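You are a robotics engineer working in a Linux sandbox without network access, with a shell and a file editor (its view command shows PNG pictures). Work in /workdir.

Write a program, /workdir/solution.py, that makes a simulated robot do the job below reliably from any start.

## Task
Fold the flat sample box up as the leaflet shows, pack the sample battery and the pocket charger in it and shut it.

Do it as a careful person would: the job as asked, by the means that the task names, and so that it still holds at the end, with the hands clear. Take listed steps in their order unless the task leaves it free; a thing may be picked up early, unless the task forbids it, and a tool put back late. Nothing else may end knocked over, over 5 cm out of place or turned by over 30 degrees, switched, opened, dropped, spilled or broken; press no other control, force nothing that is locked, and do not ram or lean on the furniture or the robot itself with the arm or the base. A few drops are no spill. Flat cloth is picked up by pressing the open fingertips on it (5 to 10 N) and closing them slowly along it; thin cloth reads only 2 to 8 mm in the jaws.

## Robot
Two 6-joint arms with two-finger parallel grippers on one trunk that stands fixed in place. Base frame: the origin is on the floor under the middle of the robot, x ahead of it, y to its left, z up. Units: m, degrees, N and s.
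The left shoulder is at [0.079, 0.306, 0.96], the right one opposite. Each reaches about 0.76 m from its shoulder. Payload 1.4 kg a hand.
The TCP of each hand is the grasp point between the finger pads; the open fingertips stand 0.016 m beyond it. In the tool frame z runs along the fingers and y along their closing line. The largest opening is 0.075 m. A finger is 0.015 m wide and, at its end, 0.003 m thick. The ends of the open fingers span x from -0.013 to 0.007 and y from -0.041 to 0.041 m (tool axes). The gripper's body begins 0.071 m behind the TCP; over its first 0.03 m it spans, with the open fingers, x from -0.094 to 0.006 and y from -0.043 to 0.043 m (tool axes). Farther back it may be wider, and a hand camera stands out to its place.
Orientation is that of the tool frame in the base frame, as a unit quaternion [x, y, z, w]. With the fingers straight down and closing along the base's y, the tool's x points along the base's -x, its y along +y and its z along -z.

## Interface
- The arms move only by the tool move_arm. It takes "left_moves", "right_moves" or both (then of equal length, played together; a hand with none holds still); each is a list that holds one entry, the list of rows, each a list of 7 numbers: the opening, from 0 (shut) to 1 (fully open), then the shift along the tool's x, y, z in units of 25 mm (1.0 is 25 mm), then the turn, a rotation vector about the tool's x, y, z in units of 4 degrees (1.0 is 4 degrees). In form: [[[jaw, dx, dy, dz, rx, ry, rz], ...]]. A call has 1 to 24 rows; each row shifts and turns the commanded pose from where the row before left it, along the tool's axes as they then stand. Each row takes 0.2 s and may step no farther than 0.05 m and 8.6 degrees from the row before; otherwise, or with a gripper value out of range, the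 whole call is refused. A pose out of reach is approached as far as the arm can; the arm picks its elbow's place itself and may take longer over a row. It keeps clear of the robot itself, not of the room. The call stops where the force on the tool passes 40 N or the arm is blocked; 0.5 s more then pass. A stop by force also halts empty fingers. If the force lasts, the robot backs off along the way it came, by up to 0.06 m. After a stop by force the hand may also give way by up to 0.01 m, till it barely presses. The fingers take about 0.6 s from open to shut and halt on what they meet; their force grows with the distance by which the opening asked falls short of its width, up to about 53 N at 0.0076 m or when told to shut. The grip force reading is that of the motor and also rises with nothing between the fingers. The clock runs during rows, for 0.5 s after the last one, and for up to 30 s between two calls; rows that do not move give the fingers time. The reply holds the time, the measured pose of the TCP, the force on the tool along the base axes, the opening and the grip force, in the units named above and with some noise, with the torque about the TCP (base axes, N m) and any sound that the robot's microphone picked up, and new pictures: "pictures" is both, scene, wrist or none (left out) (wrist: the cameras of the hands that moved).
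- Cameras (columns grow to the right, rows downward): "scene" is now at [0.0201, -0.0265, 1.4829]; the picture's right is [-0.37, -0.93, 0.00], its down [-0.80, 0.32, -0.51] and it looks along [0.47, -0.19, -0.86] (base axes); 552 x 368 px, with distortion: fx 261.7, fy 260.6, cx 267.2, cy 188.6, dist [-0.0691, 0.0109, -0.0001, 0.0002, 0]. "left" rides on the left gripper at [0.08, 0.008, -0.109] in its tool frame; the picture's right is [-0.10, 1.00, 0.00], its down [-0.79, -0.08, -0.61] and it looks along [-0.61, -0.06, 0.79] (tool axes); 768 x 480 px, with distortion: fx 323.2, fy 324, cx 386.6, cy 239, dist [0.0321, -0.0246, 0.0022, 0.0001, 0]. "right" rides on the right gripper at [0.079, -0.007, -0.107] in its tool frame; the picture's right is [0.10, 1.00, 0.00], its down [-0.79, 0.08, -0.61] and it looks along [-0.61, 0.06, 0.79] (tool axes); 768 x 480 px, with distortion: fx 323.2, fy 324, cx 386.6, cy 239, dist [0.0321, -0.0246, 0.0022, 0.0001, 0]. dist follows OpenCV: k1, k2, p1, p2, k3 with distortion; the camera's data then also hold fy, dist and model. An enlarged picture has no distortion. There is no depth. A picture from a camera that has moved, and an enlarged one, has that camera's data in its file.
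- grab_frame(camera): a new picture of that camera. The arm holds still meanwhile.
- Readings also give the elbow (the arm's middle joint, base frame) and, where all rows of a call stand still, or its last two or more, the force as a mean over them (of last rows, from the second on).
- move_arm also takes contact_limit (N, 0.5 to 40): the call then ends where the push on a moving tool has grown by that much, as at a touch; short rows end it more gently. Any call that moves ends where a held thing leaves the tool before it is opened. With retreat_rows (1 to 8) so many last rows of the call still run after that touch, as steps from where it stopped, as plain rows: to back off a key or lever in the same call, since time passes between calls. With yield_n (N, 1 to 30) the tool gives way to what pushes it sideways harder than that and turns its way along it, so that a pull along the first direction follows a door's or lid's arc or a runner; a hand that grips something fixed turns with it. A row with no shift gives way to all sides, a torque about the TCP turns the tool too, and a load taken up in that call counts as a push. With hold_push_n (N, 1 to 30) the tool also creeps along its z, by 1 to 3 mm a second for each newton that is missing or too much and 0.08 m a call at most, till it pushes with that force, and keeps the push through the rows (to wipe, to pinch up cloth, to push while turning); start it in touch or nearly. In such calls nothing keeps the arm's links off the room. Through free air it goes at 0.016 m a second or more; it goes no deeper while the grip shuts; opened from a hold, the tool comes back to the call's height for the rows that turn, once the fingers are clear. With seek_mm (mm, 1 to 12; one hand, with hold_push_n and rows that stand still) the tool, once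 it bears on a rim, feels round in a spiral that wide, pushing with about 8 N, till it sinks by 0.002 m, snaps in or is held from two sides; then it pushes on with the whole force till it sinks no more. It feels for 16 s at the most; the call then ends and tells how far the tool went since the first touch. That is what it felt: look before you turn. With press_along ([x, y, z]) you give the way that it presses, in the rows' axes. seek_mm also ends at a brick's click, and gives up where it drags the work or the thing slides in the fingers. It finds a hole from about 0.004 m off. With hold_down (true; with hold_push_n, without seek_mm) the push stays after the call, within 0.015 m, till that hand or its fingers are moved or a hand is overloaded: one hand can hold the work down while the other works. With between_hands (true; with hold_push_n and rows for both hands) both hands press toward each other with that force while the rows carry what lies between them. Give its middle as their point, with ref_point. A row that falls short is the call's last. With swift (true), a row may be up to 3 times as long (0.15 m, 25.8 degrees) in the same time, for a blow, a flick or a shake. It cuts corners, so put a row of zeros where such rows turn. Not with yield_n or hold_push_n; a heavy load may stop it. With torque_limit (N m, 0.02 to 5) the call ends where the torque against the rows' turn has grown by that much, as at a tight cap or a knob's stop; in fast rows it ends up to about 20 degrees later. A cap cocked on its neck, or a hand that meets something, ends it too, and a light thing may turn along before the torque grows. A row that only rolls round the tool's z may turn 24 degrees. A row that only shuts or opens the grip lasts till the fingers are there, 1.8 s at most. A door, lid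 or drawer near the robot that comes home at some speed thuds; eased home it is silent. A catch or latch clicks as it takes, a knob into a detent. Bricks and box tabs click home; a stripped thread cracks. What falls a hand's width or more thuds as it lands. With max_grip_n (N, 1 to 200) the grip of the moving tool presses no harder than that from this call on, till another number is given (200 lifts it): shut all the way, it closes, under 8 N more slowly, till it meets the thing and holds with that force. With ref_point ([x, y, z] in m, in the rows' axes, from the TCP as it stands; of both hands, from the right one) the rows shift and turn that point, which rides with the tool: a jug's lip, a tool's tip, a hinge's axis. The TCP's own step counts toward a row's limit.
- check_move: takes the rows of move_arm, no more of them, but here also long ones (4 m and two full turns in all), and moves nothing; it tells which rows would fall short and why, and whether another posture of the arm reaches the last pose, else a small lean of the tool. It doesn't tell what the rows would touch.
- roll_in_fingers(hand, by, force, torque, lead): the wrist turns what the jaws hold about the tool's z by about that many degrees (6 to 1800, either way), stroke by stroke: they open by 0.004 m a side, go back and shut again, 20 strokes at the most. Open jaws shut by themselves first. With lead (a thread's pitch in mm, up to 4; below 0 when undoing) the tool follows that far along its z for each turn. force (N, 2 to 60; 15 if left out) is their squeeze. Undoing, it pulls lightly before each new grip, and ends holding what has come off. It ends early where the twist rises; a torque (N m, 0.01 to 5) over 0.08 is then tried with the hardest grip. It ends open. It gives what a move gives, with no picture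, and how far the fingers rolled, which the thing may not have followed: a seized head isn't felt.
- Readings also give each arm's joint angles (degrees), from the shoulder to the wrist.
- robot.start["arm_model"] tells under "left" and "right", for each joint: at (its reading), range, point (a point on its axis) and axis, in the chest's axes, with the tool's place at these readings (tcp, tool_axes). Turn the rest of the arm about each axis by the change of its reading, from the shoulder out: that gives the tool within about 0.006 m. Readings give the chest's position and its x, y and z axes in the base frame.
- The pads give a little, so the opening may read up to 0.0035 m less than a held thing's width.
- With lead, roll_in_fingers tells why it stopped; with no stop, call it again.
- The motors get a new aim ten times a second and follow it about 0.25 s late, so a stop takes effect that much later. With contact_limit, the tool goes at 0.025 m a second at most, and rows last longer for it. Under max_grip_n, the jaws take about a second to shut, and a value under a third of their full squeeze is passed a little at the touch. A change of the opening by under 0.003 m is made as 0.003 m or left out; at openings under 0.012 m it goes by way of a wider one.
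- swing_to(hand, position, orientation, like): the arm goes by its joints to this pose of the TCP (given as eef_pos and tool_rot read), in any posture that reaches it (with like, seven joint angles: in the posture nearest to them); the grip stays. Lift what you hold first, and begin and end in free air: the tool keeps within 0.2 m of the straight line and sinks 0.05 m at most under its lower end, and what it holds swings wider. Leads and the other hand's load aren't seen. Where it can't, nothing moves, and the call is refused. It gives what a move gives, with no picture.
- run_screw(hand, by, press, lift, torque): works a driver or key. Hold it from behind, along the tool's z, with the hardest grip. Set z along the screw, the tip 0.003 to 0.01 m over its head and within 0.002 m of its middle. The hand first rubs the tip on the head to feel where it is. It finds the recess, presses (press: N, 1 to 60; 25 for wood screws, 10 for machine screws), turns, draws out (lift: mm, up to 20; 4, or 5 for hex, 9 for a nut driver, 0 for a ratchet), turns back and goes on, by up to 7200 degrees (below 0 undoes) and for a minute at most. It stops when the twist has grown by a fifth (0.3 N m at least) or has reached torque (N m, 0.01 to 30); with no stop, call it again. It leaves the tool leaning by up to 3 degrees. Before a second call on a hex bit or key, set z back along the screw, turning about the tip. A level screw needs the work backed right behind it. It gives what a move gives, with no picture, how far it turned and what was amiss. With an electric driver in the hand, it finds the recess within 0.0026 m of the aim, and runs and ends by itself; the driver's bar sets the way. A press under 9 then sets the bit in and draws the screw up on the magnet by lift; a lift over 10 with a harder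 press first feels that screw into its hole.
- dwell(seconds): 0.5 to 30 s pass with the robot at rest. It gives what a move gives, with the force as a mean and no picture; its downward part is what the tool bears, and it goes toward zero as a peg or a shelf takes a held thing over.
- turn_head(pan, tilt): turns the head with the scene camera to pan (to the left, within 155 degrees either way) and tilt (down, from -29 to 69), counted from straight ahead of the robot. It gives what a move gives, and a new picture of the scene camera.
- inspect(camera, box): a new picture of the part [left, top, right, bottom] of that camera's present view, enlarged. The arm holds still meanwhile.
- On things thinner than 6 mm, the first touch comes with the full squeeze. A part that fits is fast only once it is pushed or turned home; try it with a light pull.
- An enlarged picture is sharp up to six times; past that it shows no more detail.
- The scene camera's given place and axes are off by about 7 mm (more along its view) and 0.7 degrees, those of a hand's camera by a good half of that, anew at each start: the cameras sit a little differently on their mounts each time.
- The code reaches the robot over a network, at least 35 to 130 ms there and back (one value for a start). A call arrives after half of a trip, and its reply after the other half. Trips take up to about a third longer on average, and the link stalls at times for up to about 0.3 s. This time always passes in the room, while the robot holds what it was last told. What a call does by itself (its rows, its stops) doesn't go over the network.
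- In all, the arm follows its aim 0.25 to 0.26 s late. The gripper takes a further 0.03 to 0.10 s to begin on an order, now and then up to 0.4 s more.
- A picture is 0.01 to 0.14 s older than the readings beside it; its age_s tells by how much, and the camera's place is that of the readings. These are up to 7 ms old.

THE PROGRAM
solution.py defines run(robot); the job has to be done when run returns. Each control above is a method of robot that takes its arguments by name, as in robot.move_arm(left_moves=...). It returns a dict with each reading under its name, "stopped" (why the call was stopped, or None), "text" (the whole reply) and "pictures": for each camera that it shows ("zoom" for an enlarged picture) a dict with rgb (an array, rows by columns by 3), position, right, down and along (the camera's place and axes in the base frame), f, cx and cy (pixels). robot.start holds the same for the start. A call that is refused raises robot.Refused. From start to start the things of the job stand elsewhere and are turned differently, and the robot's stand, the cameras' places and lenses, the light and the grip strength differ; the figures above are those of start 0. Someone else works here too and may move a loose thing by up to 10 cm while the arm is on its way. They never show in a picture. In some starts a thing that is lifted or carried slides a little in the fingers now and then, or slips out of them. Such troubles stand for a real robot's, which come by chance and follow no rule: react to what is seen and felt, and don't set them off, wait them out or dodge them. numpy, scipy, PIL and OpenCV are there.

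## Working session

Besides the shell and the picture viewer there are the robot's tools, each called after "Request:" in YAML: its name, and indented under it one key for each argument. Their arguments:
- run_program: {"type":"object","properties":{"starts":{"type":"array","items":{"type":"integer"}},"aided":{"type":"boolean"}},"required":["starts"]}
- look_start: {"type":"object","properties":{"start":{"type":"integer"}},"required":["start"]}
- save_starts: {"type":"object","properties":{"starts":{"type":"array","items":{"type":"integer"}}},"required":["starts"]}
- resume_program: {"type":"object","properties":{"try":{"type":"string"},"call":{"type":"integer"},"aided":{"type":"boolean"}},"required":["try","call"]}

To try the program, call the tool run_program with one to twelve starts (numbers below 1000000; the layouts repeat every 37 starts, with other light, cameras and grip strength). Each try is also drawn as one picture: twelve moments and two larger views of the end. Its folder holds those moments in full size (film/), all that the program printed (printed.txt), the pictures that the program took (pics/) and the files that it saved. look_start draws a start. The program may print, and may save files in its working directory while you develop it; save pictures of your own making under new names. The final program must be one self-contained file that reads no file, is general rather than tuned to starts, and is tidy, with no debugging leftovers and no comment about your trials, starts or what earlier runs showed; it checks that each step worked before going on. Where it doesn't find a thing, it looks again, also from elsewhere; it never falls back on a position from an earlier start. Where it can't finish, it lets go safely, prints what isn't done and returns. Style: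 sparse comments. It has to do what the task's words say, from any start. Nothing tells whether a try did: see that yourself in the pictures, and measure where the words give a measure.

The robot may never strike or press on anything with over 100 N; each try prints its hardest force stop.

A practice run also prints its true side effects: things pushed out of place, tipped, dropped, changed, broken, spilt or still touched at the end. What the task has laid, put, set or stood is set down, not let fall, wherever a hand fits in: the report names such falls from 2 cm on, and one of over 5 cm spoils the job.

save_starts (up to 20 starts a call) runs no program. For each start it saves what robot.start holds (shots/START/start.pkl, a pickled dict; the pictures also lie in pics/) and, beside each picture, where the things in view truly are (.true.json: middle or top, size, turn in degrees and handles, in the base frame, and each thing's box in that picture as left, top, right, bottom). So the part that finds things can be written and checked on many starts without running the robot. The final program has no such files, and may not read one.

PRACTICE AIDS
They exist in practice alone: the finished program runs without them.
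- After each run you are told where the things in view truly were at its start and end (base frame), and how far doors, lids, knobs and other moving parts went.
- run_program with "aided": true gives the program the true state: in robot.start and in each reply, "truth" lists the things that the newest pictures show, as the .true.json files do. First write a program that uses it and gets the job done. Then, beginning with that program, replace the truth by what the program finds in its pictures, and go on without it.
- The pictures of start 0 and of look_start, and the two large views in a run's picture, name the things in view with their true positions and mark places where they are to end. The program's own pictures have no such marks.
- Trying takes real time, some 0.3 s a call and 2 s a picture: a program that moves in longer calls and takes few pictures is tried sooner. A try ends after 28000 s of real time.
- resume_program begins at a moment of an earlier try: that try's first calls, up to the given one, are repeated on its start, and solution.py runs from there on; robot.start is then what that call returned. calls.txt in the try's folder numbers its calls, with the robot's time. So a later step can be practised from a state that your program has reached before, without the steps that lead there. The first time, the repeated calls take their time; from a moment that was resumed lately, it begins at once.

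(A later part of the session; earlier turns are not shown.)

Request:
run_program:
  starts: [690,691,692,693,694,695,696,697,698,699,700,701]

```text
start 690: the program ran to its end; ended at 1266 s after 519 calls; force stops 0; side effects: none; picture: runs/110_start690/film.png
truly, at the start (base frame, m): flat sample box middle [0.407, -0.066, 0.741], turned 153.0 degrees; sample battery middle [0.478, 0.338, 0.748], turned 165.0 degrees; flat sample box inside top [0.406, -0.067, 0.743], turned 153.0 degrees; pocket charger middle [0.427, -0.459, 0.749], turned 159.0 degrees; flat sample box back wall middle [0.363, -0.151, 0.741], turned to -0.0 degrees (shut 90.0, open 0.0); flat sample box right lid wing middle [0.228, -0.186, 0.741], turned to 0.0 degrees (shut 90.0, open 0.0); flat sample box right back ear middle [0.262, -0.095, 0.741], turned to 0.0 degrees (shut 90.0, open 0.0); flat sample box lid middle [0.321, -0.231, 0.741], turned to -0.0 degrees (shut 90.0, open 0.0); flat sample box lid flap middle [0.282, -0.307, 0.741], turned to 0.0 degrees (shut 90.0, open 0.0); flat sample box right side middle [0.305, -0.013, 0.741], turned to -0.0 degrees (shut 90.0, open 0.0); flat sample box left lid wing middle [0.412, -0.282, 0.741], turned to 0.0 degrees (shut 90.0, open 0.0); flat sample box left back ear middle [0.467, -0.201, 0.741], turned to 0.0 degrees (shut 90.0, open 0.0); flat sample box left side middle [0.51, -0.119, 0.741], turned to -0.0 degrees (shut 90.0, open 0.0); flat sample box right front ear middle [0.347, 0.069, 0.741], turned to -0.0 degrees (shut 90.0, open 0.0); flat sample box front wall middle [0.451, 0.019, 0.741], turned to -0.0 degrees (shut 90.0, open 0.0); flat sample box wall top middle [0.466, 0.048, 0.741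], turned to -0.0 degrees (shut 90.0, open 0.0)
truly, at the end (base frame, m): flat sample box middle [0.412, 0.053, 0.741], turned -178.0 degrees; sample battery middle [0.38, 0.046, 0.751], turned -177.0 degrees; flat sample box wall top middle [0.41, 0.117, 0.8], turned to 83.1 degrees (shut 90.0, open 0.0); flat sample box front wall middle [0.41, 0.12, 0.771], turned to 89.6 degrees (shut 90.0, open 0.0)
truly, parts that move: flat sample box back wall turns from 90 (shut) to 0 (open) degrees: -0 at the start, -0.5 to 90.4 on the way, 87.8 at the end; flat sample box right lid wing turns from 90 (shut) to 0 (open) degrees: 0 at the start, 0 to 150 on the way, 88.7 at the end; flat sample box right back ear turns from 90 (shut) to 0 (open) degrees: 0 at the start, -2.9 to 151.2 on the way, 89.5 at the end; flat sample box lid turns from 90 (shut) to 0 (open) degrees: -0 at the start, -0.1 to 92 on the way, 92 at the end; flat sample box lid flap turns from 90 (shut) to 0 (open) degrees: 0 at the start, -14.5 to 114.6 on the way, 87.5 at the end; flat sample box right side turns from 90 (shut) to 0 (open) degrees: -0 at the start, -0 to 135.5 on the way, 89.7 at the end; flat sample box left lid wing turns from 90 (shut) to 0 (open) degrees: 0 at the start, 0 to 150.7 on the way, 89.3 at the end; flat sample box left back ear turns from 90 (shut) to 0 (open) degrees: 0 at the start, -2.7 to 149.9 on the way, 89.5 at the end
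The box is folded, packed and shut.

start 691: the program ran to its end; ended at 1246 s after 504 calls; force stops 0; side effects: none; picture: runs/110_start691/film.png
truly, at the start (base frame, m): flat sample box middle [0.482, -0.063, 0.741], turned 22.0 degrees; sample battery middle [0.45, 0.291, 0.748], turned 78.0 degrees; flat sample box inside top [0.481, -0.061, 0.743], turned 22.0 degrees; pocket charger middle [0.489, -0.418, 0.749], turned 24.0 degrees; flat sample box left lid wing middle [0.314, 0.073, 0.741], turned to 0.0 degrees (shut 90.0, open 0.0); flat sample box lid middle [0.411, 0.109, 0.741], turned to -0.0 degrees (shut 90.0, open 0.0); flat sample box lid flap middle [0.379, 0.189, 0.741], turned to -0.0 degrees (shut 90.0, open 0.0); flat sample box left back ear middle [0.34, -0.021, 0.741], turned to 0.0 degrees (shut 90.0, open 0.0); flat sample box back wall middle [0.446, 0.026, 0.741], turned to -0.0 degrees (shut 90.0, open 0.0); flat sample box right lid wing middle [0.506, 0.152, 0.741], turned to 0.0 degrees (shut 90.0, open 0.0); flat sample box left side middle [0.375, -0.107, 0.741], turned to -0.0 degrees (shut 90.0, open 0.0); flat sample box right back ear middle [0.554, 0.067, 0.741], turned to 0.0 degrees (shut 90.0, open 0.0); flat sample box right side middle [0.589, -0.019, 0.741], turned to -0.0 degrees (shut 90.0, open 0.0); flat sample box left front ear middle [0.41, -0.192, 0.741], turned to -0.0 degrees (shut 90.0, open 0.0); flat sample box front wall middle [0.518, -0.152, 0.741], turned to -0.0 degrees (shut 90.0, open 0.0); flat sample box wall top middle [0.531, -0.182, 0.741], turned to -0.0 degrees (shut 90.0, open 0.0)
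truly, at the end (base frame, m): flat sample box middle [0.411, -0.066, 0.741], turned -1.0 degrees; sample battery middle [0.373, -0.058, 0.751], turned 178.0 degrees; flat sample box wall top middle [0.409, -0.13, 0.8], turned to 84.8 degrees (shut 90.0, open 0.0)
truly, parts that move: flat sample box left lid wing turns from 90 (shut) to 0 (open) degrees: 0 at the start, 0 to 151.2 on the way, 89.6 at the end; flat sample box lid turns from 90 (shut) to 0 (open) degrees: -0 at the start, -0 to 91.9 on the way, 91.9 at the end; flat sample box lid flap turns from 90 (shut) to 0 (open) degrees: -0 at the start, -15.8 to 113.7 on the way, 87.4 at the end; flat sample box left back ear turns from 90 (shut) to 0 (open) degrees: 0 at the start, -4.4 to 151 on the way, 89.5 at the end; flat sample box back wall turns from 90 (shut) to 0 (open) degrees: -0 at the start, -0.1 to 90.4 on the way, 87.8 at the end; flat sample box right lid wing turns from 90 (shut) to 0 (open) degrees: 0 at the start, 0 to 151.3 on the way, 89.5 at the end; flat sample box left side turns from 90 (shut) to 0 (open) degrees: -0 at the start, -1.9 to 136.5 on the way, 90.4 at the end; flat sample box right back ear turns from 90 (shut) to 0 (open) degrees: 0 at the start, -2.4 to 151.3 on the way, 89.4 at the end
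The box is folded, packed and shut.

start 692: the program ran to its end; ended at 1167 s after 486 calls; force stops 0; side effects: none; picture: runs/110_start692/film.png
truly, at the start (base frame, m): flat sample box middle [0.505, 0.079, 0.741], turned -146.0 degrees; sample battery middle [0.659, 0.36, 0.748], turned 6.0 degrees; flat sample box inside top [0.506, 0.078, 0.743], turned -146.0 degrees; pocket charger middle [0.507, -0.4, 0.749], turned 154.0 degrees; flat sample box inner wall middle [0.416, 0.213, 0.741], turned to -0.0 degrees (shut 90.0, open 0.0); flat sample box wall top middle [0.434, 0.186, 0.741], turned to -0.0 degrees (shut 90.0, open 0.0); flat sample box right lid wing middle [0.524, -0.136, 0.741], turned to 0.0 degrees (shut 90.0, open 0.0)
truly, at the end (base frame, m): flat sample box middle [0.412, 0.04, 0.741], turned 179.0 degrees; sample battery middle [0.377, 0.032, 0.751], turned -1.0 degrees; flat sample box wall top middle [0.414, 0.104, 0.8], turned to 82.4 degrees (shut 90.0, open 0.0)
truly, parts that move: flat sample box inner wall turns from 90 (shut) to 0 (open) degrees: -0 at the start, -0 to 98.1 on the way, 96.8 at the end; flat sample box wall top turns from 90 (shut) to 0 (open) degrees: -0 at the start, -0 to 97.1 on the way, 82.4 at the end; flat sample box right lid wing turns from 90 (shut) to 0 (open) degrees: 0 at the start, 0 to 149 on the way, 88.6 at the end; flat sample box front wall turns from 90 (shut) to 0 (open) degrees: -0 at the start, -0 to 91.3 on the way, 89.6 at the end; flat sample box left front ear turns from 90 (shut) to 0 (open) degrees: -0 at the start, -2.1 to 150.1 on the way, 89.6 at the end; flat sample box right front ear turns from 90 (shut) to 0 (open) degrees: -0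 at the start, -3.4 to 151.6 on the way, 89.6 at the end; flat sample box left side turns from 90 (shut) to 0 (open) degrees: -0 at the start, -0 to 135.4 on the way, 89.3 at the end; flat sample box right side turns from 90 (shut) to 0 (open) degrees: -0 at the start, -0 to 135.9 on the way, 89.3 at the end
The box is folded, packed and shut.

start 693: the program ran to its end; ended at 1225 s after 506 calls; force stops 0; side effects: none; picture: runs/110_start693/film.png
truly, at the start (base frame, m): flat sample box middle [0.488, -0.035, 0.741], turned -179.0 degrees; sample battery middle [0.387, 0.318, 0.748], turned -143.0 degrees; flat sample box inside top [0.488, -0.037, 0.743], turned -179.0 degrees; pocket charger middle [0.696, -0.35, 0.749], turned -138.0 degrees; flat sample box right front ear middle [0.37, 0.056, 0.741], turned to -0.0 degrees (shut 90.0, open 0.0); flat sample box right side middle [0.372, -0.037, 0.741], turned to -0.0 degrees (shut 90.0, open 0.0); flat sample box inner wall middle [0.485, 0.125, 0.741], turned to -0.0 degrees (shut 90.0, open 0.0); flat sample box wall top middle [0.485, 0.093, 0.741], turned to -0.0 degrees (shut 90.0, open 0.0); flat sample box front wall middle [0.486, 0.061, 0.741], turned to -0.0 degrees (shut 90.0, open 0.0); flat sample box right back ear middle [0.374, -0.13, 0.741], turned to 0.0 degrees (shut 90.0, open 0.0); flat sample box left front ear middle [0.601, 0.06, 0.741], turned to -0.0 degrees (shut 90.0, open 0.0); flat sample box right lid wing middle [0.388, -0.226, 0.741], turned to 0.0 degrees (shut 90.0, open 0.0); flat sample box back wall middle [0.489, -0.131, 0.741], turned to -0.0 degrees (shut 90.0, open 0.0); flat sample box lid flap middle [0.493, -0.307, 0.741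], turned to -0.0 degrees (shut 90.0, open 0.0); flat sample box left side middle [0.603, -0.033, 0.741], turned to -0.0 degrees (shut 90.0, open 0.0); flat sample box lid middle [0.491, -0.221, 0.741], turned to -0.0 degrees (shut 90.0, open 0.0)
truly, at the end (base frame, m): flat sample box middle [0.407, 0.034, 0.741], turned -180.0 degrees; sample battery middle [0.37, 0.031, 0.751], turned -179.0 degrees; flat sample box wall top middle [0.407, 0.097, 0.8], turned to 86.1 degrees (shut 90.0, open 0.0)
truly, parts that move: flat sample box right front ear turns from 90 (shut) to 0 (open) degrees: -0 at the start, -15 to 151.1 on the way, 89.6 at the end; flat sample box right side turns from 90 (shut) to 0 (open) degrees: -0 at the start, -0 to 142 on the way, 91.3 at the end; flat sample box inner wall turns from 90 (shut) to 0 (open) degrees: -0 at the start, -0 to 96.5 on the way, 94.3 at the end; flat sample box wall top turns from 90 (shut) to 0 (open) degrees: -0 at the start, -0.1 to 97 on the way, 86.1 at the end; flat sample box front wall turns from 90 (shut) to 0 (open) degrees: -0 at the start, -0 to 90.8 on the way, 89.6 at the end; flat sample box right back ear turns from 90 (shut) to 0 (open) degrees: 0 at the start, -15 to 150.8 on the way, 89.5 at the end; flat sample box left front ear turns from 90 (shut) to 0 (open) degrees: -0 at the start, -2.8 to 146.2 on the way, 89.6 at the end; flat sample box right lid wing turns from 90 (shut) to 0 (open) degrees: 0 at the start, 0 to 150.5 on the way, 89.1 at the end
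The box is folded, packed and shut.

start 694: the program ran to its end; ended at 1287 s after 558 calls; force stops 0; side effects: none; picture: runs/110_start694/film.png
truly, at the start (base frame, m): flat sample box middle [0.401, -0.119, 0.741], turned -12.0 degrees; sample battery middle [0.45, 0.275, 0.748], turned -30.0 degrees; flat sample box inside top [0.401, -0.117, 0.743], turned -12.0 degrees; pocket charger middle [0.558, -0.398, 0.749], turned 51.0 degrees; flat sample box left lid wing middle [0.34, 0.088, 0.741], turned to 0.0 degrees (shut 90.0, open 0.0); flat sample box left back ear middle [0.308, -0.004, 0.741], turned to 0.0 degrees (shut 90.0, open 0.0); flat sample box lid middle [0.44, 0.064, 0.741], turned to -0.0 degrees (shut 90.0, open 0.0); flat sample box lid flap middle [0.458, 0.147, 0.741], turned to -0.0 degrees (shut 90.0, open 0.0); flat sample box back wall middle [0.421, -0.025, 0.741], turned to -0.0 degrees (shut 90.0, open 0.0); flat sample box left side middle [0.288, -0.094, 0.741], turned to -0.0 degrees (shut 90.0, open 0.0); flat sample box right lid wing middle [0.542, 0.045, 0.741], turned to 0.0 degrees (shut 90.0, open 0.0); flat sample box right back ear middle [0.533, -0.052, 0.741], turned to 0.0 degrees (shut 90.0, open 0.0); flat sample box left front ear middle [0.269, -0.185, 0.741], turned to -0.0 degrees (shut 90.0, open 0.0); flat sample box inner wall middle [0.367, -0.275, 0.741], turned to -0.0 degrees (shut 90.0, open 0.0); flat sample box right side middle [0.514, -0.143, 0.741], turned to -0.0 degrees (shut 90.0, open 0.0); flat sample box front wall middle [0.381, -0.212, 0.741], turned to -0.0 degrees (shut 90.0, open 0.0)
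truly, at the end (base frame, m): flat sample box middle [0.409, -0.047, 0.741], turned 0.0 degrees; sample battery middle [0.374, -0.045, 0.751], turned 0.0 degrees; flat sample box wall top middle [0.408, -0.11, 0.8], turned to 87.6 degrees (shut 90.0, open 0.0)
truly, parts that move: flat sample box left lid wing turns from 90 (shut) to 0 (open) degrees: 0 at the start, 0 to 150.9 on the way, 89.5 at the end; flat sample box left back ear turns from 90 (shut) to 0 (open) degrees: 0 at the start, -3.1 to 151 on the way, 89.5 at the end; flat sample box lid turns from 90 (shut) to 0 (open) degrees: -0 at the start, -0 to 92.1 on the way, 92.1 at the end; flat sample box lid flap turns from 90 (shut) to 0 (open) degrees: -0 at the start, -15.5 to 111.8 on the way, 87.3 at the end; flat sample box back wall turns from 90 (shut) to 0 (open) degrees: -0 at the start, -0.4 to 90.4 on the way, 87.8 at the end; flat sample box left side turns from 90 (shut) to 0 (open) degrees: -0 at the start, -0 to 135.8 on the way, 89.5 at the end; flat sample box right lid wing turns from 90 (shut) to 0 (open) degrees: 0 at the start, 0 to 150.9 on the way, 89.3 at the end; flat sample box right back ear turns from 90 (shut) to 0 (open) degrees: 0 at the start, -2.8 to 147 on the way, 89.4 at the end
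The box is folded, packed and shut.

start 695: the program ran to its end; ended at 1158 s after 486 calls; force stops 0; side effects: none; picture: runs/110_start695/film.png
truly, at the start (base frame, m): flat sample box middle [0.41, -0.002, 0.741], turned -43.0 degrees; sample battery middle [0.302, 0.177, 0.748], turned 85.0 degrees; flat sample box inside top [0.411, 0.0, 0.743], turned -43.0 degrees; pocket charger middle [0.336, -0.287, 0.749], turned -74.0 degrees; flat sample box left side middle [0.325, 0.077, 0.741], turned to -0.0 degrees (shut 90.0, open 0.0); flat sample box inner wall middle [0.301, -0.119, 0.741], turned to -0.0 degrees (shut 90.0, open 0.0); flat sample box wall top middle [0.322, -0.095, 0.741], turned to -0.0 degrees (shut 90.0, open 0.0); flat sample box front wall middle [0.344, -0.072, 0.741], turned to -0.0 degrees (shut 90.0, open 0.0); flat sample box left back ear middle [0.389, 0.145, 0.741], turned to 0.0 degrees (shut 90.0, open 0.0); flat sample box left front ear middle [0.262, 0.01, 0.741], turned to -0.0 degrees (shut 90.0, open 0.0); flat sample box right front ear middle [0.431, -0.148, 0.741], turned to -0.0 degrees (shut 90.0, open 0.0); flat sample box back wall middle [0.475, 0.068, 0.741], turned to -0.0 degrees (shut 90.0, open 0.0); flat sample box left lid wing middle [0.463, 0.207, 0.741], turned to 0.0 degrees (shut 90.0, open 0.0); flat sample box right side middle [0.494, -0.081, 0.741], turned to -0.0 degrees (shut 90.0, open 0.0); flat sample box lid middle [0.537, 0.135, 0.741], turned to -0.0 degrees (shut 90.0, open 0.0); flat sample box right back ear middle [0.557, -0.013, 0.741], turned to 0.0 degrees (shut 90.0, open 0.0)
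truly, at the end (base frame, m): flat sample box middle [0.421, -0.05, 0.741], turned -1.0 degrees; sample battery middle [0.387, -0.044, 0.751], turned 0.0 degrees
truly, parts that move: flat sample box left side turns from 90 (shut) to 0 (open) degrees: -0 at the start, -0 to 136.5 on the way, 90.5 at the end; flat sample box inner wall turns from 90 (shut) to 0 (open) degrees: -0 at the start, -0 to 93.4 on the way, 92.5 at the end; flat sample box wall top turns from 90 (shut) to 0 (open) degrees: -0 at the start, -0 to 96.6 on the way, 87.4 at the end; flat sample box front wall turns from 90 (shut) to 0 (open) degrees: -0 at the start, -0 to 91.5 on the way, 89.5 at the end; flat sample box left back ear turns from 90 (shut) to 0 (open) degrees: 0 at the start, -3.8 to 150.5 on the way, 89.5 at the end; flat sample box left front ear turns from 90 (shut) to 0 (open) degrees: -0 at the start, -3.8 to 150.9 on the way, 89.6 at the end; flat sample box right front ear turns from 90 (shut) to 0 (open) degrees: -0 at the start, -3 to 150.2 on the way, 89.6 at the end; flat sample box back wall turns from 90 (shut) to 0 (open) degrees: -0 at the start, -0.1 to 90.4 on the way, 87.8 at the end
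The box is folded, packed and shut.

start 696: the program ran to its end; ended at 1164 s after 475 calls; force stops 0; side effects: none; picture: runs/110_start696/film.png
truly, at the start (base frame, m): flat sample box middle [0.396, 0.0, 0.741], turned -2.0 degrees; sample battery middle [0.34, 0.341, 0.748], turned 102.0 degrees; flat sample box inside top [0.396, 0.002, 0.743], turned -2.0 degrees; pocket charger middle [0.266, -0.291, 0.749], turned 128.0 degrees; flat sample box inner wall middle [0.391, -0.16, 0.741], turned to -0.0 degrees (shut 90.0, open 0.0); flat sample box left back ear middle [0.284, 0.097, 0.741], turned to 0.0 degrees (shut 90.0, open 0.0); flat sample box wall top middle [0.392, -0.128, 0.741], turned to -0.0 degrees (shut 90.0, open 0.0); flat sample box left lid wing middle [0.299, 0.193, 0.741], turned to 0.0 degrees (shut 90.0, open 0.0); flat sample box front wall middle [0.393, -0.096, 0.741], turned to -0.0 degrees (shut 90.0, open 0.0); flat sample box back wall middle [0.399, 0.096, 0.741], turned to -0.0 degrees (shut 90.0, open 0.0); flat sample box lid middle [0.402, 0.186, 0.741], turned to -0.0 degrees (shut 90.0, open 0.0); flat sample box left front ear middle [0.278, -0.089, 0.741], turned to -0.0 degrees (shut 90.0, open 0.0); flat sample box left side middle [0.28, 0.004, 0.741], turned to -0.0 degrees (shut 90.0, open 0.0); flat sample box right front ear middle [0.508, -0.096, 0.741], turned to -0.0 degrees (shut 90.0, open 0.0); flat sample box lid flap middle [0.405, 0.272, 0.741], turned to -0.0 degrees (shut 90.0, open 0.0); flat sample box right lid wing middle [0.506, 0.186, 0.741], turned to 0.0 degrees (shut 90.0, open 0.0)
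truly, at the end (base frame, m): flat sample box middle [0.406, -0.077, 0.741], turned -3.0 degrees; sample battery middle [0.372, -0.075, 0.751], turned -3.0 degrees; flat sample box wall top middle [0.403, -0.14, 0.8], turned to 85.0 degrees (shut 90.0, open 0.0); flat sample box front wall middle [0.403, -0.144, 0.771], turned to 89.5 degrees (shut 90.0, open 0.0)
truly, parts that move: flat sample box inner wall turns from 90 (shut) to 0 (open) degrees: -0 at the start, -0 to 95.8 on the way, 94.5 at the end; flat sample box left back ear turns from 90 (shut) to 0 (open) degrees: 0 at the start, -11.6 to 151.9 on the way, 89.5 at the end; flat sample box wall top turns from 90 (shut) to 0 (open) degrees: -0 at the start, -0.1 to 96.8 on the way, 85 at the end; flat sample box left lid wing turns from 90 (shut) to 0 (open) degrees: 0 at the start, 0 to 150.3 on the way, 88.9 at the end; flat sample box front wall turns from 90 (shut) to 0 (open) degrees: -0 at the start, -0 to 90.9 on the way, 89.5 at the end; flat sample box back wall turns from 90 (shut) to 0 (open) degrees: -0 at the start, -0.8 to 90.4 on the way, 87.8 at the end; flat sample box lid turns from 90 (shut) to 0 (open) degrees: -0 at the start, -0 to 92 on the way, 92 at the end; flat sample box left front ear turns from 90 (shut) to 0 (open) degrees: -0 at the start, -11.6 to 151.4 on the way, 89.6 at the end
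The box is folded, packed and shut.

start 697: the program ran to its end; ended at 1245 s after 504 calls; force stops 0; side effects: none; picture: runs/110_start697/film.png
truly, at the start (base frame, m): flat sample box middle [0.456, -0.046, 0.741], turned 30.0 degrees; sample battery middle [0.615, 0.312, 0.748], turned -78.0 degrees; flat sample box inside top [0.456, -0.045, 0.743], turned 30.0 degrees; pocket charger middle [0.593, -0.339, 0.749], turned -16.0 degrees; flat sample box lid flap middle [0.319, 0.189, 0.741], turned to -0.0 degrees (shut 90.0, open 0.0); flat sample box lid middle [0.363, 0.115, 0.741], turned to -0.0 degrees (shut 90.0, open 0.0); flat sample box left lid wing middle [0.272, 0.065, 0.741], turned to 0.0 degrees (shut 90.0, open 0.0); flat sample box back wall middle [0.408, 0.037, 0.741], turned to -0.0 degrees (shut 90.0, open 0.0); flat sample box right lid wing middle [0.45, 0.169, 0.741], turned to 0.0 degrees (shut 90.0, open 0.0); flat sample box left back ear middle [0.31, -0.024, 0.741], turned to 0.0 degrees (shut 90.0, open 0.0); flat sample box right back ear middle [0.509, 0.092, 0.741], turned to 0.0 degrees (shut 90.0, open 0.0); flat sample box left side middle [0.356, -0.104, 0.741], turned to -0.0 degrees (shut 90.0, open 0.0); flat sample box right side middle [0.556, 0.012, 0.741], turned to -0.0 degrees (shut 90.0, open 0.0); flat sample box left front ear middle [0.403, -0.184, 0.741], turned to -0.0 degrees (shut 90.0, open 0.0); flat sample box front wall middle [0.505, -0.129, 0.741], turned to -0.0 degrees (shut 90.0, open 0.0); flat sample box right front ear middle [0.603, -0.068, 0.741], turned to -0.0 degrees (shut 90.0, open 0.0)
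truly, at the end (base frame, m): flat sample box middle [0.408, -0.061, 0.741], turned -1.0 degrees; sample battery middle [0.374, -0.054, 0.751], turned -2.0 degrees; flat sample box wall top middle [0.406, -0.124, 0.8], turned to 84.2 degrees (shut 90.0, open 0.0)
truly, parts that move: flat sample box lid flap turns from 90 (shut) to 0 (open) degrees: -0 at the start, -16.4 to 114.1 on the way, 87.4 at the end; flat sample box lid turns from 90 (shut) to 0 (open) degrees: -0 at the start, -0 to 91.9 on the way, 91.9 at the end; flat sample box left lid wing turns from 90 (shut) to 0 (open) degrees: 0 at the start, 0 to 150.4 on the way, 89.1 at the end; flat sample box back wall turns from 90 (shut) to 0 (open) degrees: -0 at the start, -0.6 to 90.4 on the way, 87.8 at the end; flat sample box right lid wing turns from 90 (shut) to 0 (open) degrees: 0 at the start, 0 to 150.8 on the way, 88.9 at the end; flat sample box left back ear turns from 90 (shut) to 0 (open) degrees: 0 at the start, -10.3 to 151.2 on the way, 89.5 at the end; flat sample box right back ear turns from 90 (shut) to 0 (open) degrees: 0 at the start, -3.4 to 142.9 on the way, 89.4 at the end; flat sample box left side turns from 90 (shut) to 0 (open) degrees: -0 at the start, -0.6 to 139.6 on the way, 90.3 at the end
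The box is folded, packed and shut.

start 698: the program ran to its end; ended at 1249 s after 517 calls; force stops 0; side effects: none; picture: runs/110_start698/film.png
truly, at the start (base frame, m): flat sample box middle [0.379, -0.116, 0.741], turned 161.0 degrees; sample battery middle [0.393, 0.264, 0.748], turned -80.0 degrees; flat sample box inside top [0.378, -0.117, 0.743], turned 161.0 degrees; pocket charger middle [0.391, -0.451, 0.749], turned -38.0 degrees; flat sample box left lid wing middle [0.415, -0.328, 0.741], turned to 0.0 degrees (shut 90.0, open 0.0); flat sample box lid middle [0.318, -0.292, 0.741], turned to -0.0 degrees (shut 90.0, open 0.0); flat sample box lid flap middle [0.29, -0.373, 0.741], turned to -0.0 degrees (shut 90.0, open 0.0); flat sample box left back ear middle [0.458, -0.241, 0.741], turned to 0.0 degrees (shut 90.0, open 0.0); flat sample box back wall middle [0.348, -0.206, 0.741], turned to -0.0 degrees (shut 90.0, open 0.0); flat sample box right lid wing middle [0.219, -0.261, 0.741], turned to 0.0 degrees (shut 90.0, open 0.0); flat sample box right back ear middle [0.239, -0.166, 0.741], turned to 0.0 degrees (shut 90.0, open 0.0); flat sample box left side middle [0.488, -0.153, 0.741], turned to -0.0 degrees (shut 90.0, open 0.0); flat sample box right side middle [0.269, -0.078, 0.741], turned to -0.0 degrees (shut 90.0, open 0.0); flat sample box left front ear middle [0.518, -0.066, 0.741], turned to -0.0 degrees (shut 90.0, open 0.0); flat sample box front wall middle [0.41, -0.025, 0.741], turned to -0.0 degrees (shut 90.0, open 0.0); flat sample box wall top middle [0.42, 0.005, 0.741], turned to -0.0 degrees (shut 90.0, open 0.0)
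truly, at the end (base frame, m): flat sample box middle [0.406, 0.043, 0.741], turned 179.0 degrees; sample battery middle [0.372, 0.04, 0.751], turned 179.0 degrees; flat sample box wall top middle [0.407, 0.107, 0.8], turned to 82.8 degrees (shut 90.0, open 0.0)
truly, parts that move: flat sample box left lid wing turns from 90 (shut) to 0 (open) degrees: 0 at the start, 0 to 150.9 on the way, 89.5 at the end; flat sample box lid turns from 90 (shut) to 0 (open) degrees: -0 at the start, -0 to 91.9 on the way, 91.9 at the end; flat sample box lid flap turns from 90 (shut) to 0 (open) degrees: -0 at the start, -17.4 to 115.2 on the way, 87.8 at the end; flat sample box left back ear turns from 90 (shut) to 0 (open) degrees: 0 at the start, -3 to 143.1 on the way, 89.4 at the end; flat sample box back wall turns from 90 (shut) to 0 (open) degrees: -0 at the start, -1.1 to 90.4 on the way, 87.8 at the end; flat sample box right lid wing turns from 90 (shut) to 0 (open) degrees: 0 at the start, 0 to 150.9 on the way, 89.4 at the end; flat sample box right back ear turns from 90 (shut) to 0 (open) degrees: 0 at the start, -3.4 to 150.9 on the way, 89.6 at the end; flat sample box left side turns from 90 (shut) to 0 (open) degrees: -0 at the start, -0 to 136 on the way, 89.7 at the end
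The box is folded, packed and shut.

start 699: the program ran to its end; ended at 1152 s after 485 calls; force stops 0; side effects: none; picture: runs/110_start699/film.png
truly, at the start (base frame, m): flat sample box middle [0.489, -0.154, 0.741], turned 13.0 degrees; sample battery middle [0.422, 0.27, 0.748], turned -117.0 degrees; flat sample box inside top [0.488, -0.152, 0.743], turned 13.0 degrees; pocket charger middle [0.497, -0.441, 0.749], turned -161.0 degrees; flat sample box left front ear middle [0.398, -0.271, 0.741], turned to -0.0 degrees (shut 90.0, open 0.0); flat sample box lid flap middle [0.426, 0.111, 0.741], turned to -0.0 degrees (shut 90.0, open 0.0); flat sample box left side middle [0.376, -0.181, 0.741], turned to -0.0 degrees (shut 90.0, open 0.0); flat sample box inner wall middle [0.526, -0.309, 0.741], turned to -0.0 degrees (shut 90.0, open 0.0)
truly, at the end (base frame, m): flat sample box middle [0.397, -0.061, 0.741], turned 0.0 degrees; sample battery middle [0.364, -0.061, 0.751], turned 0.0 degrees; pocket charger middle [0.434, -0.057, 0.752], turned -1.0 degrees; flat sample box wall top middle [0.398, -0.125, 0.8], turned to 83.9 degrees (shut 90.0, open 0.0); flat sample box front wall middle [0.398, -0.128, 0.771], turned to 89.6 degrees (shut 90.0, open 0.0)
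truly, parts that move: flat sample box left front ear turns from 90 (shut) to 0 (open) degrees: -0 at the start, -2.6 to 150.6 on the way, 89.6 at the end; flat sample box lid flap turns from 90 (shut) to 0 (open) degrees: -0 at the start, -16.4 to 114 on the way, 86.8 at the end; flat sample box left side turns from 90 (shut) to 0 (open) degrees: -0 at the start, -0 to 135.2 on the way, 90 at the end; flat sample box inner wall turns from 90 (shut) to 0 (open) degrees: -0 at the start, -0 to 99 on the way, 96.5 at the end; flat sample box wall top turns from 90 (shut) to 0 (open) degrees: -0 at the start, -0.1 to 97.1 on the way, 83.9 at the end; flat sample box front wall turns from 90 (shut) to 0 (open) degrees: -0 at the start, -0 to 92.1 on the way, 89.6 at the end; flat sample box lid turns from 90 (shut) to 0 (open) degrees: -0 at the start, -0 to 91.8 on the way, 91.8 at the end; flat sample box left lid wing turns from 90 (shut) to 0 (open) degrees: 0 at the start, 0 to 150.2 on the way, 88.8 at the end
The box is folded, packed and shut.

start 700: the program ran to its end; ended at 1332 s after 550 calls; force stops 0; side effects: none; picture: runs/110_start700/film.png
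truly, at the start (base frame, m): flat sample box middle [0.303, -0.137, 0.741], turned 18.0 degrees; sample battery middle [0.341, 0.173, 0.748], turned 43.0 degrees; flat sample box inside top [0.303, -0.135, 0.743], turned 18.0 degrees; pocket charger middle [0.279, -0.44, 0.749], turned -172.0 degrees; flat sample box inner wall middle [0.353, -0.289, 0.741], turned to -0.0 degrees (shut 90.0, open 0.0); flat sample box wall top middle [0.343, -0.259, 0.741], turned to -0.0 degrees (shut 90.0, open 0.0); flat sample box front wall middle [0.333, -0.228, 0.741], turned to -0.0 degrees (shut 90.0, open 0.0); flat sample box back wall middle [0.274, -0.046, 0.741], turned to -0.0 degrees (shut 90.0, open 0.0); flat sample box lid middle [0.245, 0.04, 0.741], turned to -0.0 degrees (shut 90.0, open 0.0); flat sample box left front ear middle [0.222, -0.261, 0.741], turned to -0.0 degrees (shut 90.0, open 0.0); flat sample box right back ear middle [0.384, -0.013, 0.741], turned to 0.0 degrees (shut 90.0, open 0.0); flat sample box right lid wing middle [0.343, 0.075, 0.741], turned to 0.0 degrees (shut 90.0, open 0.0); flat sample box left back ear middle [0.165, -0.085, 0.741], turned to 0.0 degrees (shut 90.0, open 0.0); flat sample box right front ear middle [0.442, -0.189, 0.741], turned to -0.0 degrees (shut 90.0, open 0.0); flat sample box left lid wing middle [0.146, 0.011, 0.741], turned to 0.0 degrees (shut 90.0, open 0.0); flat sample box lid flap middle [0.219, 0.122, 0.741], turned to -0.0 degrees (shut 90.0, open 0.0)
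truly, at the end (base frame, m): sample battery middle [0.374, -0.039, 0.751], turned 0.0 degrees; pocket charger middle [0.443, -0.042, 0.752], turned 0.0 degrees; flat sample box left front ear middle [0.353, -0.11, 0.771], turned to 89.6 degrees (shut 90.0, open 0.0); flat sample box wall top middle [0.41, -0.11, 0.8], turned to 82.5 degrees (shut 90.0, open 0.0)
truly, parts that move: flat sample box inner wall turns from 90 (shut) to 0 (open) degrees: -0 at the start, -0 to 100.9 on the way, 97.1 at the end; flat sample box wall top turns from 90 (shut) to 0 (open) degrees: -0 at the start, -0 to 97.3 on the way, 82.5 at the end; flat sample box front wall turns from 90 (shut) to 0 (open) degrees: -0 at the start, -0 to 91 on the way, 89.6 at the end; flat sample box back wall turns from 90 (shut) to 0 (open) degrees: -0 at the start, -0.8 to 90.4 on the way, 87.8 at the end; flat sample box lid turns from 90 (shut) to 0 (open) degrees: -0 at the start, -0 to 91.8 on the way, 91.8 at the end; flat sample box left front ear turns from 90 (shut) to 0 (open) degrees: -0 at the start, -3 to 150.8 on the way, 89.6 at the end; flat sample box right back ear turns from 90 (shut) to 0 (open) degrees: 0 at the start, -2.4 to 150.6 on the way, 89.5 at the end; flat sample box right lid wing turns from 90 (shut) to 0 (open) degrees: 0 at the start, 0 to 151.4 on the way, 89.5 at the end
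The box is folded, packed and shut.

start 701: the program ran to its end; ended at 1185 s after 488 calls; force stops 0; side effects: none; picture: runs/110_start701/film.png
truly, at the start (base frame, m): flat sample box middle [0.419, 0.033, 0.741], turned 4.0 degrees; sample battery middle [0.364, 0.459, 0.748], turned -125.0 degrees; flat sample box inside top [0.419, 0.035, 0.743], turned 4.0 degrees; pocket charger middle [0.407, -0.251, 0.749], turned 12.0 degrees; flat sample box left front ear middle [0.31, -0.067, 0.741], turned to -0.0 degrees (shut 90.0, open 0.0); flat sample box wall top middle [0.428, -0.095, 0.741], turned to -0.0 degrees (shut 90.0, open 0.0); flat sample box inner wall middle [0.43, -0.126, 0.741], turned to -0.0 degrees (shut 90.0, open 0.0); flat sample box front wall middle [0.426, -0.062, 0.741], turned to -0.0 degrees (shut 90.0, open 0.0); flat sample box left side middle [0.303, 0.025, 0.741], turned to -0.0 degrees (shut 90.0, open 0.0); flat sample box left back ear middle [0.297, 0.118, 0.741], turned to 0.0 degrees (shut 90.0, open 0.0); flat sample box right front ear middle [0.541, -0.051, 0.741], turned to -0.0 degrees (shut 90.0, open 0.0); flat sample box back wall middle [0.412, 0.129, 0.741], turned to -0.0 degrees (shut 90.0, open 0.0); flat sample box right side middle [0.534, 0.041, 0.741], turned to -0.0 degrees (shut 90.0, open 0.0); flat sample box lid flap middle [0.4, 0.305, 0.741], turned to -0.0 degrees (shut 90.0, open 0.0); flat sample box right back ear middle [0.528, 0.134, 0.741], turned to 0.0 degrees (shut 90.0, open 0.0); flat sample box left lid wing middle [0.302, 0.215, 0.741], turned to 0.0 degrees (shut 90.0, open 0.0)
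truly, at the end (base frame, m): flat sample box middle [0.392, -0.049, 0.741], turned 0.0 degrees; sample battery middle [0.357, -0.046, 0.751], turned 1.0 degrees; pocket charger middle [0.428, -0.045, 0.752], turned 1.0 degrees; flat sample box wall top middle [0.392, -0.113, 0.8], turned to 81.7 degrees (shut 90.0, open 0.0)
truly, parts that move: flat sample box left front ear turns from 90 (shut) to 0 (open) degrees: -0 at the start, -3.8 to 151.2 on the way, 89.6 at the end; flat sample box wall top turns from 90 (shut) to 0 (open) degrees: -0 at the start, -0.1 to 95.7 on the way, 81.7 at the end; flat sample box inner wall turns from 90 (shut) to 0 (open) degrees: -0 at the start, -0 to 110.5 on the way, 97.7 at the end; flat sample box front wall turns from 90 (shut) to 0 (open) degrees: -0 at the start, -0 to 92 on the way, 89.6 at the end; flat sample box left side turns from 90 (shut) to 0 (open) degrees: -0 at the start, -0 to 136.5 on the way, 91.3 at the end; flat sample box left back ear turns from 90 (shut) to 0 (open) degrees: 0 at the start, -3.8 to 151.1 on the way, 89.5 at the end; flat sample box right front ear turns from 90 (shut) to 0 (open) degrees: -0 at the start, -2.7 to 151.9 on the way, 89.6 at the end; flat sample box back wall turns from 90 (shut) to 0 (open) degrees: -0 at the start, -0.6 to 90.4 on the way, 87.8 at the end
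The box is folded, packed and shut.
```

```bash
cd /workdir && md5sum solution.py && cat dev/ends.py && python3 dev/ends.py 110 && grep -H . runs/110_*/printed.txt | cut -c1-160
```

```text
3dea65706b01ee75b294f72e450b07a0  solution.py
"""dev/ends.py RUN: for each start, the box just before the tuck and at the end"""
import sys,glob,os,re
from PIL import Image,ImageDraw
tiles=[]
for d in sorted(glob.glob(f'/workdir/runs/{sys.argv[1]}_start*')):
    pics=sorted((f for f in glob.glob(d+'/pics/*_zoom.png')),key=lambda f:int(os.path.basename(f).split('_')[0]))
    for f in (pics[-5],pics[-1]):
        im=Image.open(f).convert('RGB'); w,h=im.size; im=im.crop((int(w*.14),int(h*.1),int(w*.86),int(h*.9))).resize((250,185),Image.LANCZOS)
        ImageDraw.Draw(im).text((2,2),d.split('start')[1]+' '+os.path.basename(f)[:-9],fill=(255,0,0)); tiles.append(im)
n=6; S=Image.new('RGB',(250*n,185*((len(tiles)+n-1)//n)))
for i,t in enumerate(tiles): S.paste(t,(250*(i%n),185*(i//n)))
S.save('/workdir/pics/s.png')
runs/110_start690/printed.txt:The box is folded, packed and shut.
runs/110_start691/printed.txt:The box is folded, packed and shut.
runs/110_start692/printed.txt:The box is folded, packed and shut.
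runs/110_start693/printed.txt:The box is folded, packed and shut.
runs/110_start694/printed.txt:The box is folded, packed and shut.
runs/110_start695/printed.txt:The box is folded, packed and shut.
runs/110_start696/printed.txt:The box is folded, packed and shut.
runs/110_start697/printed.txt:The box is folded, packed and shut.
runs/110_start698/printed.txt:The box is folded, packed and shut.
runs/110_start699/printed.txt:The box is folded, packed and shut.
runs/110_start700/printed.txt:The box is folded, packed and shut.
runs/110_start701/printed.txt:The box is folded, packed and shut.
```

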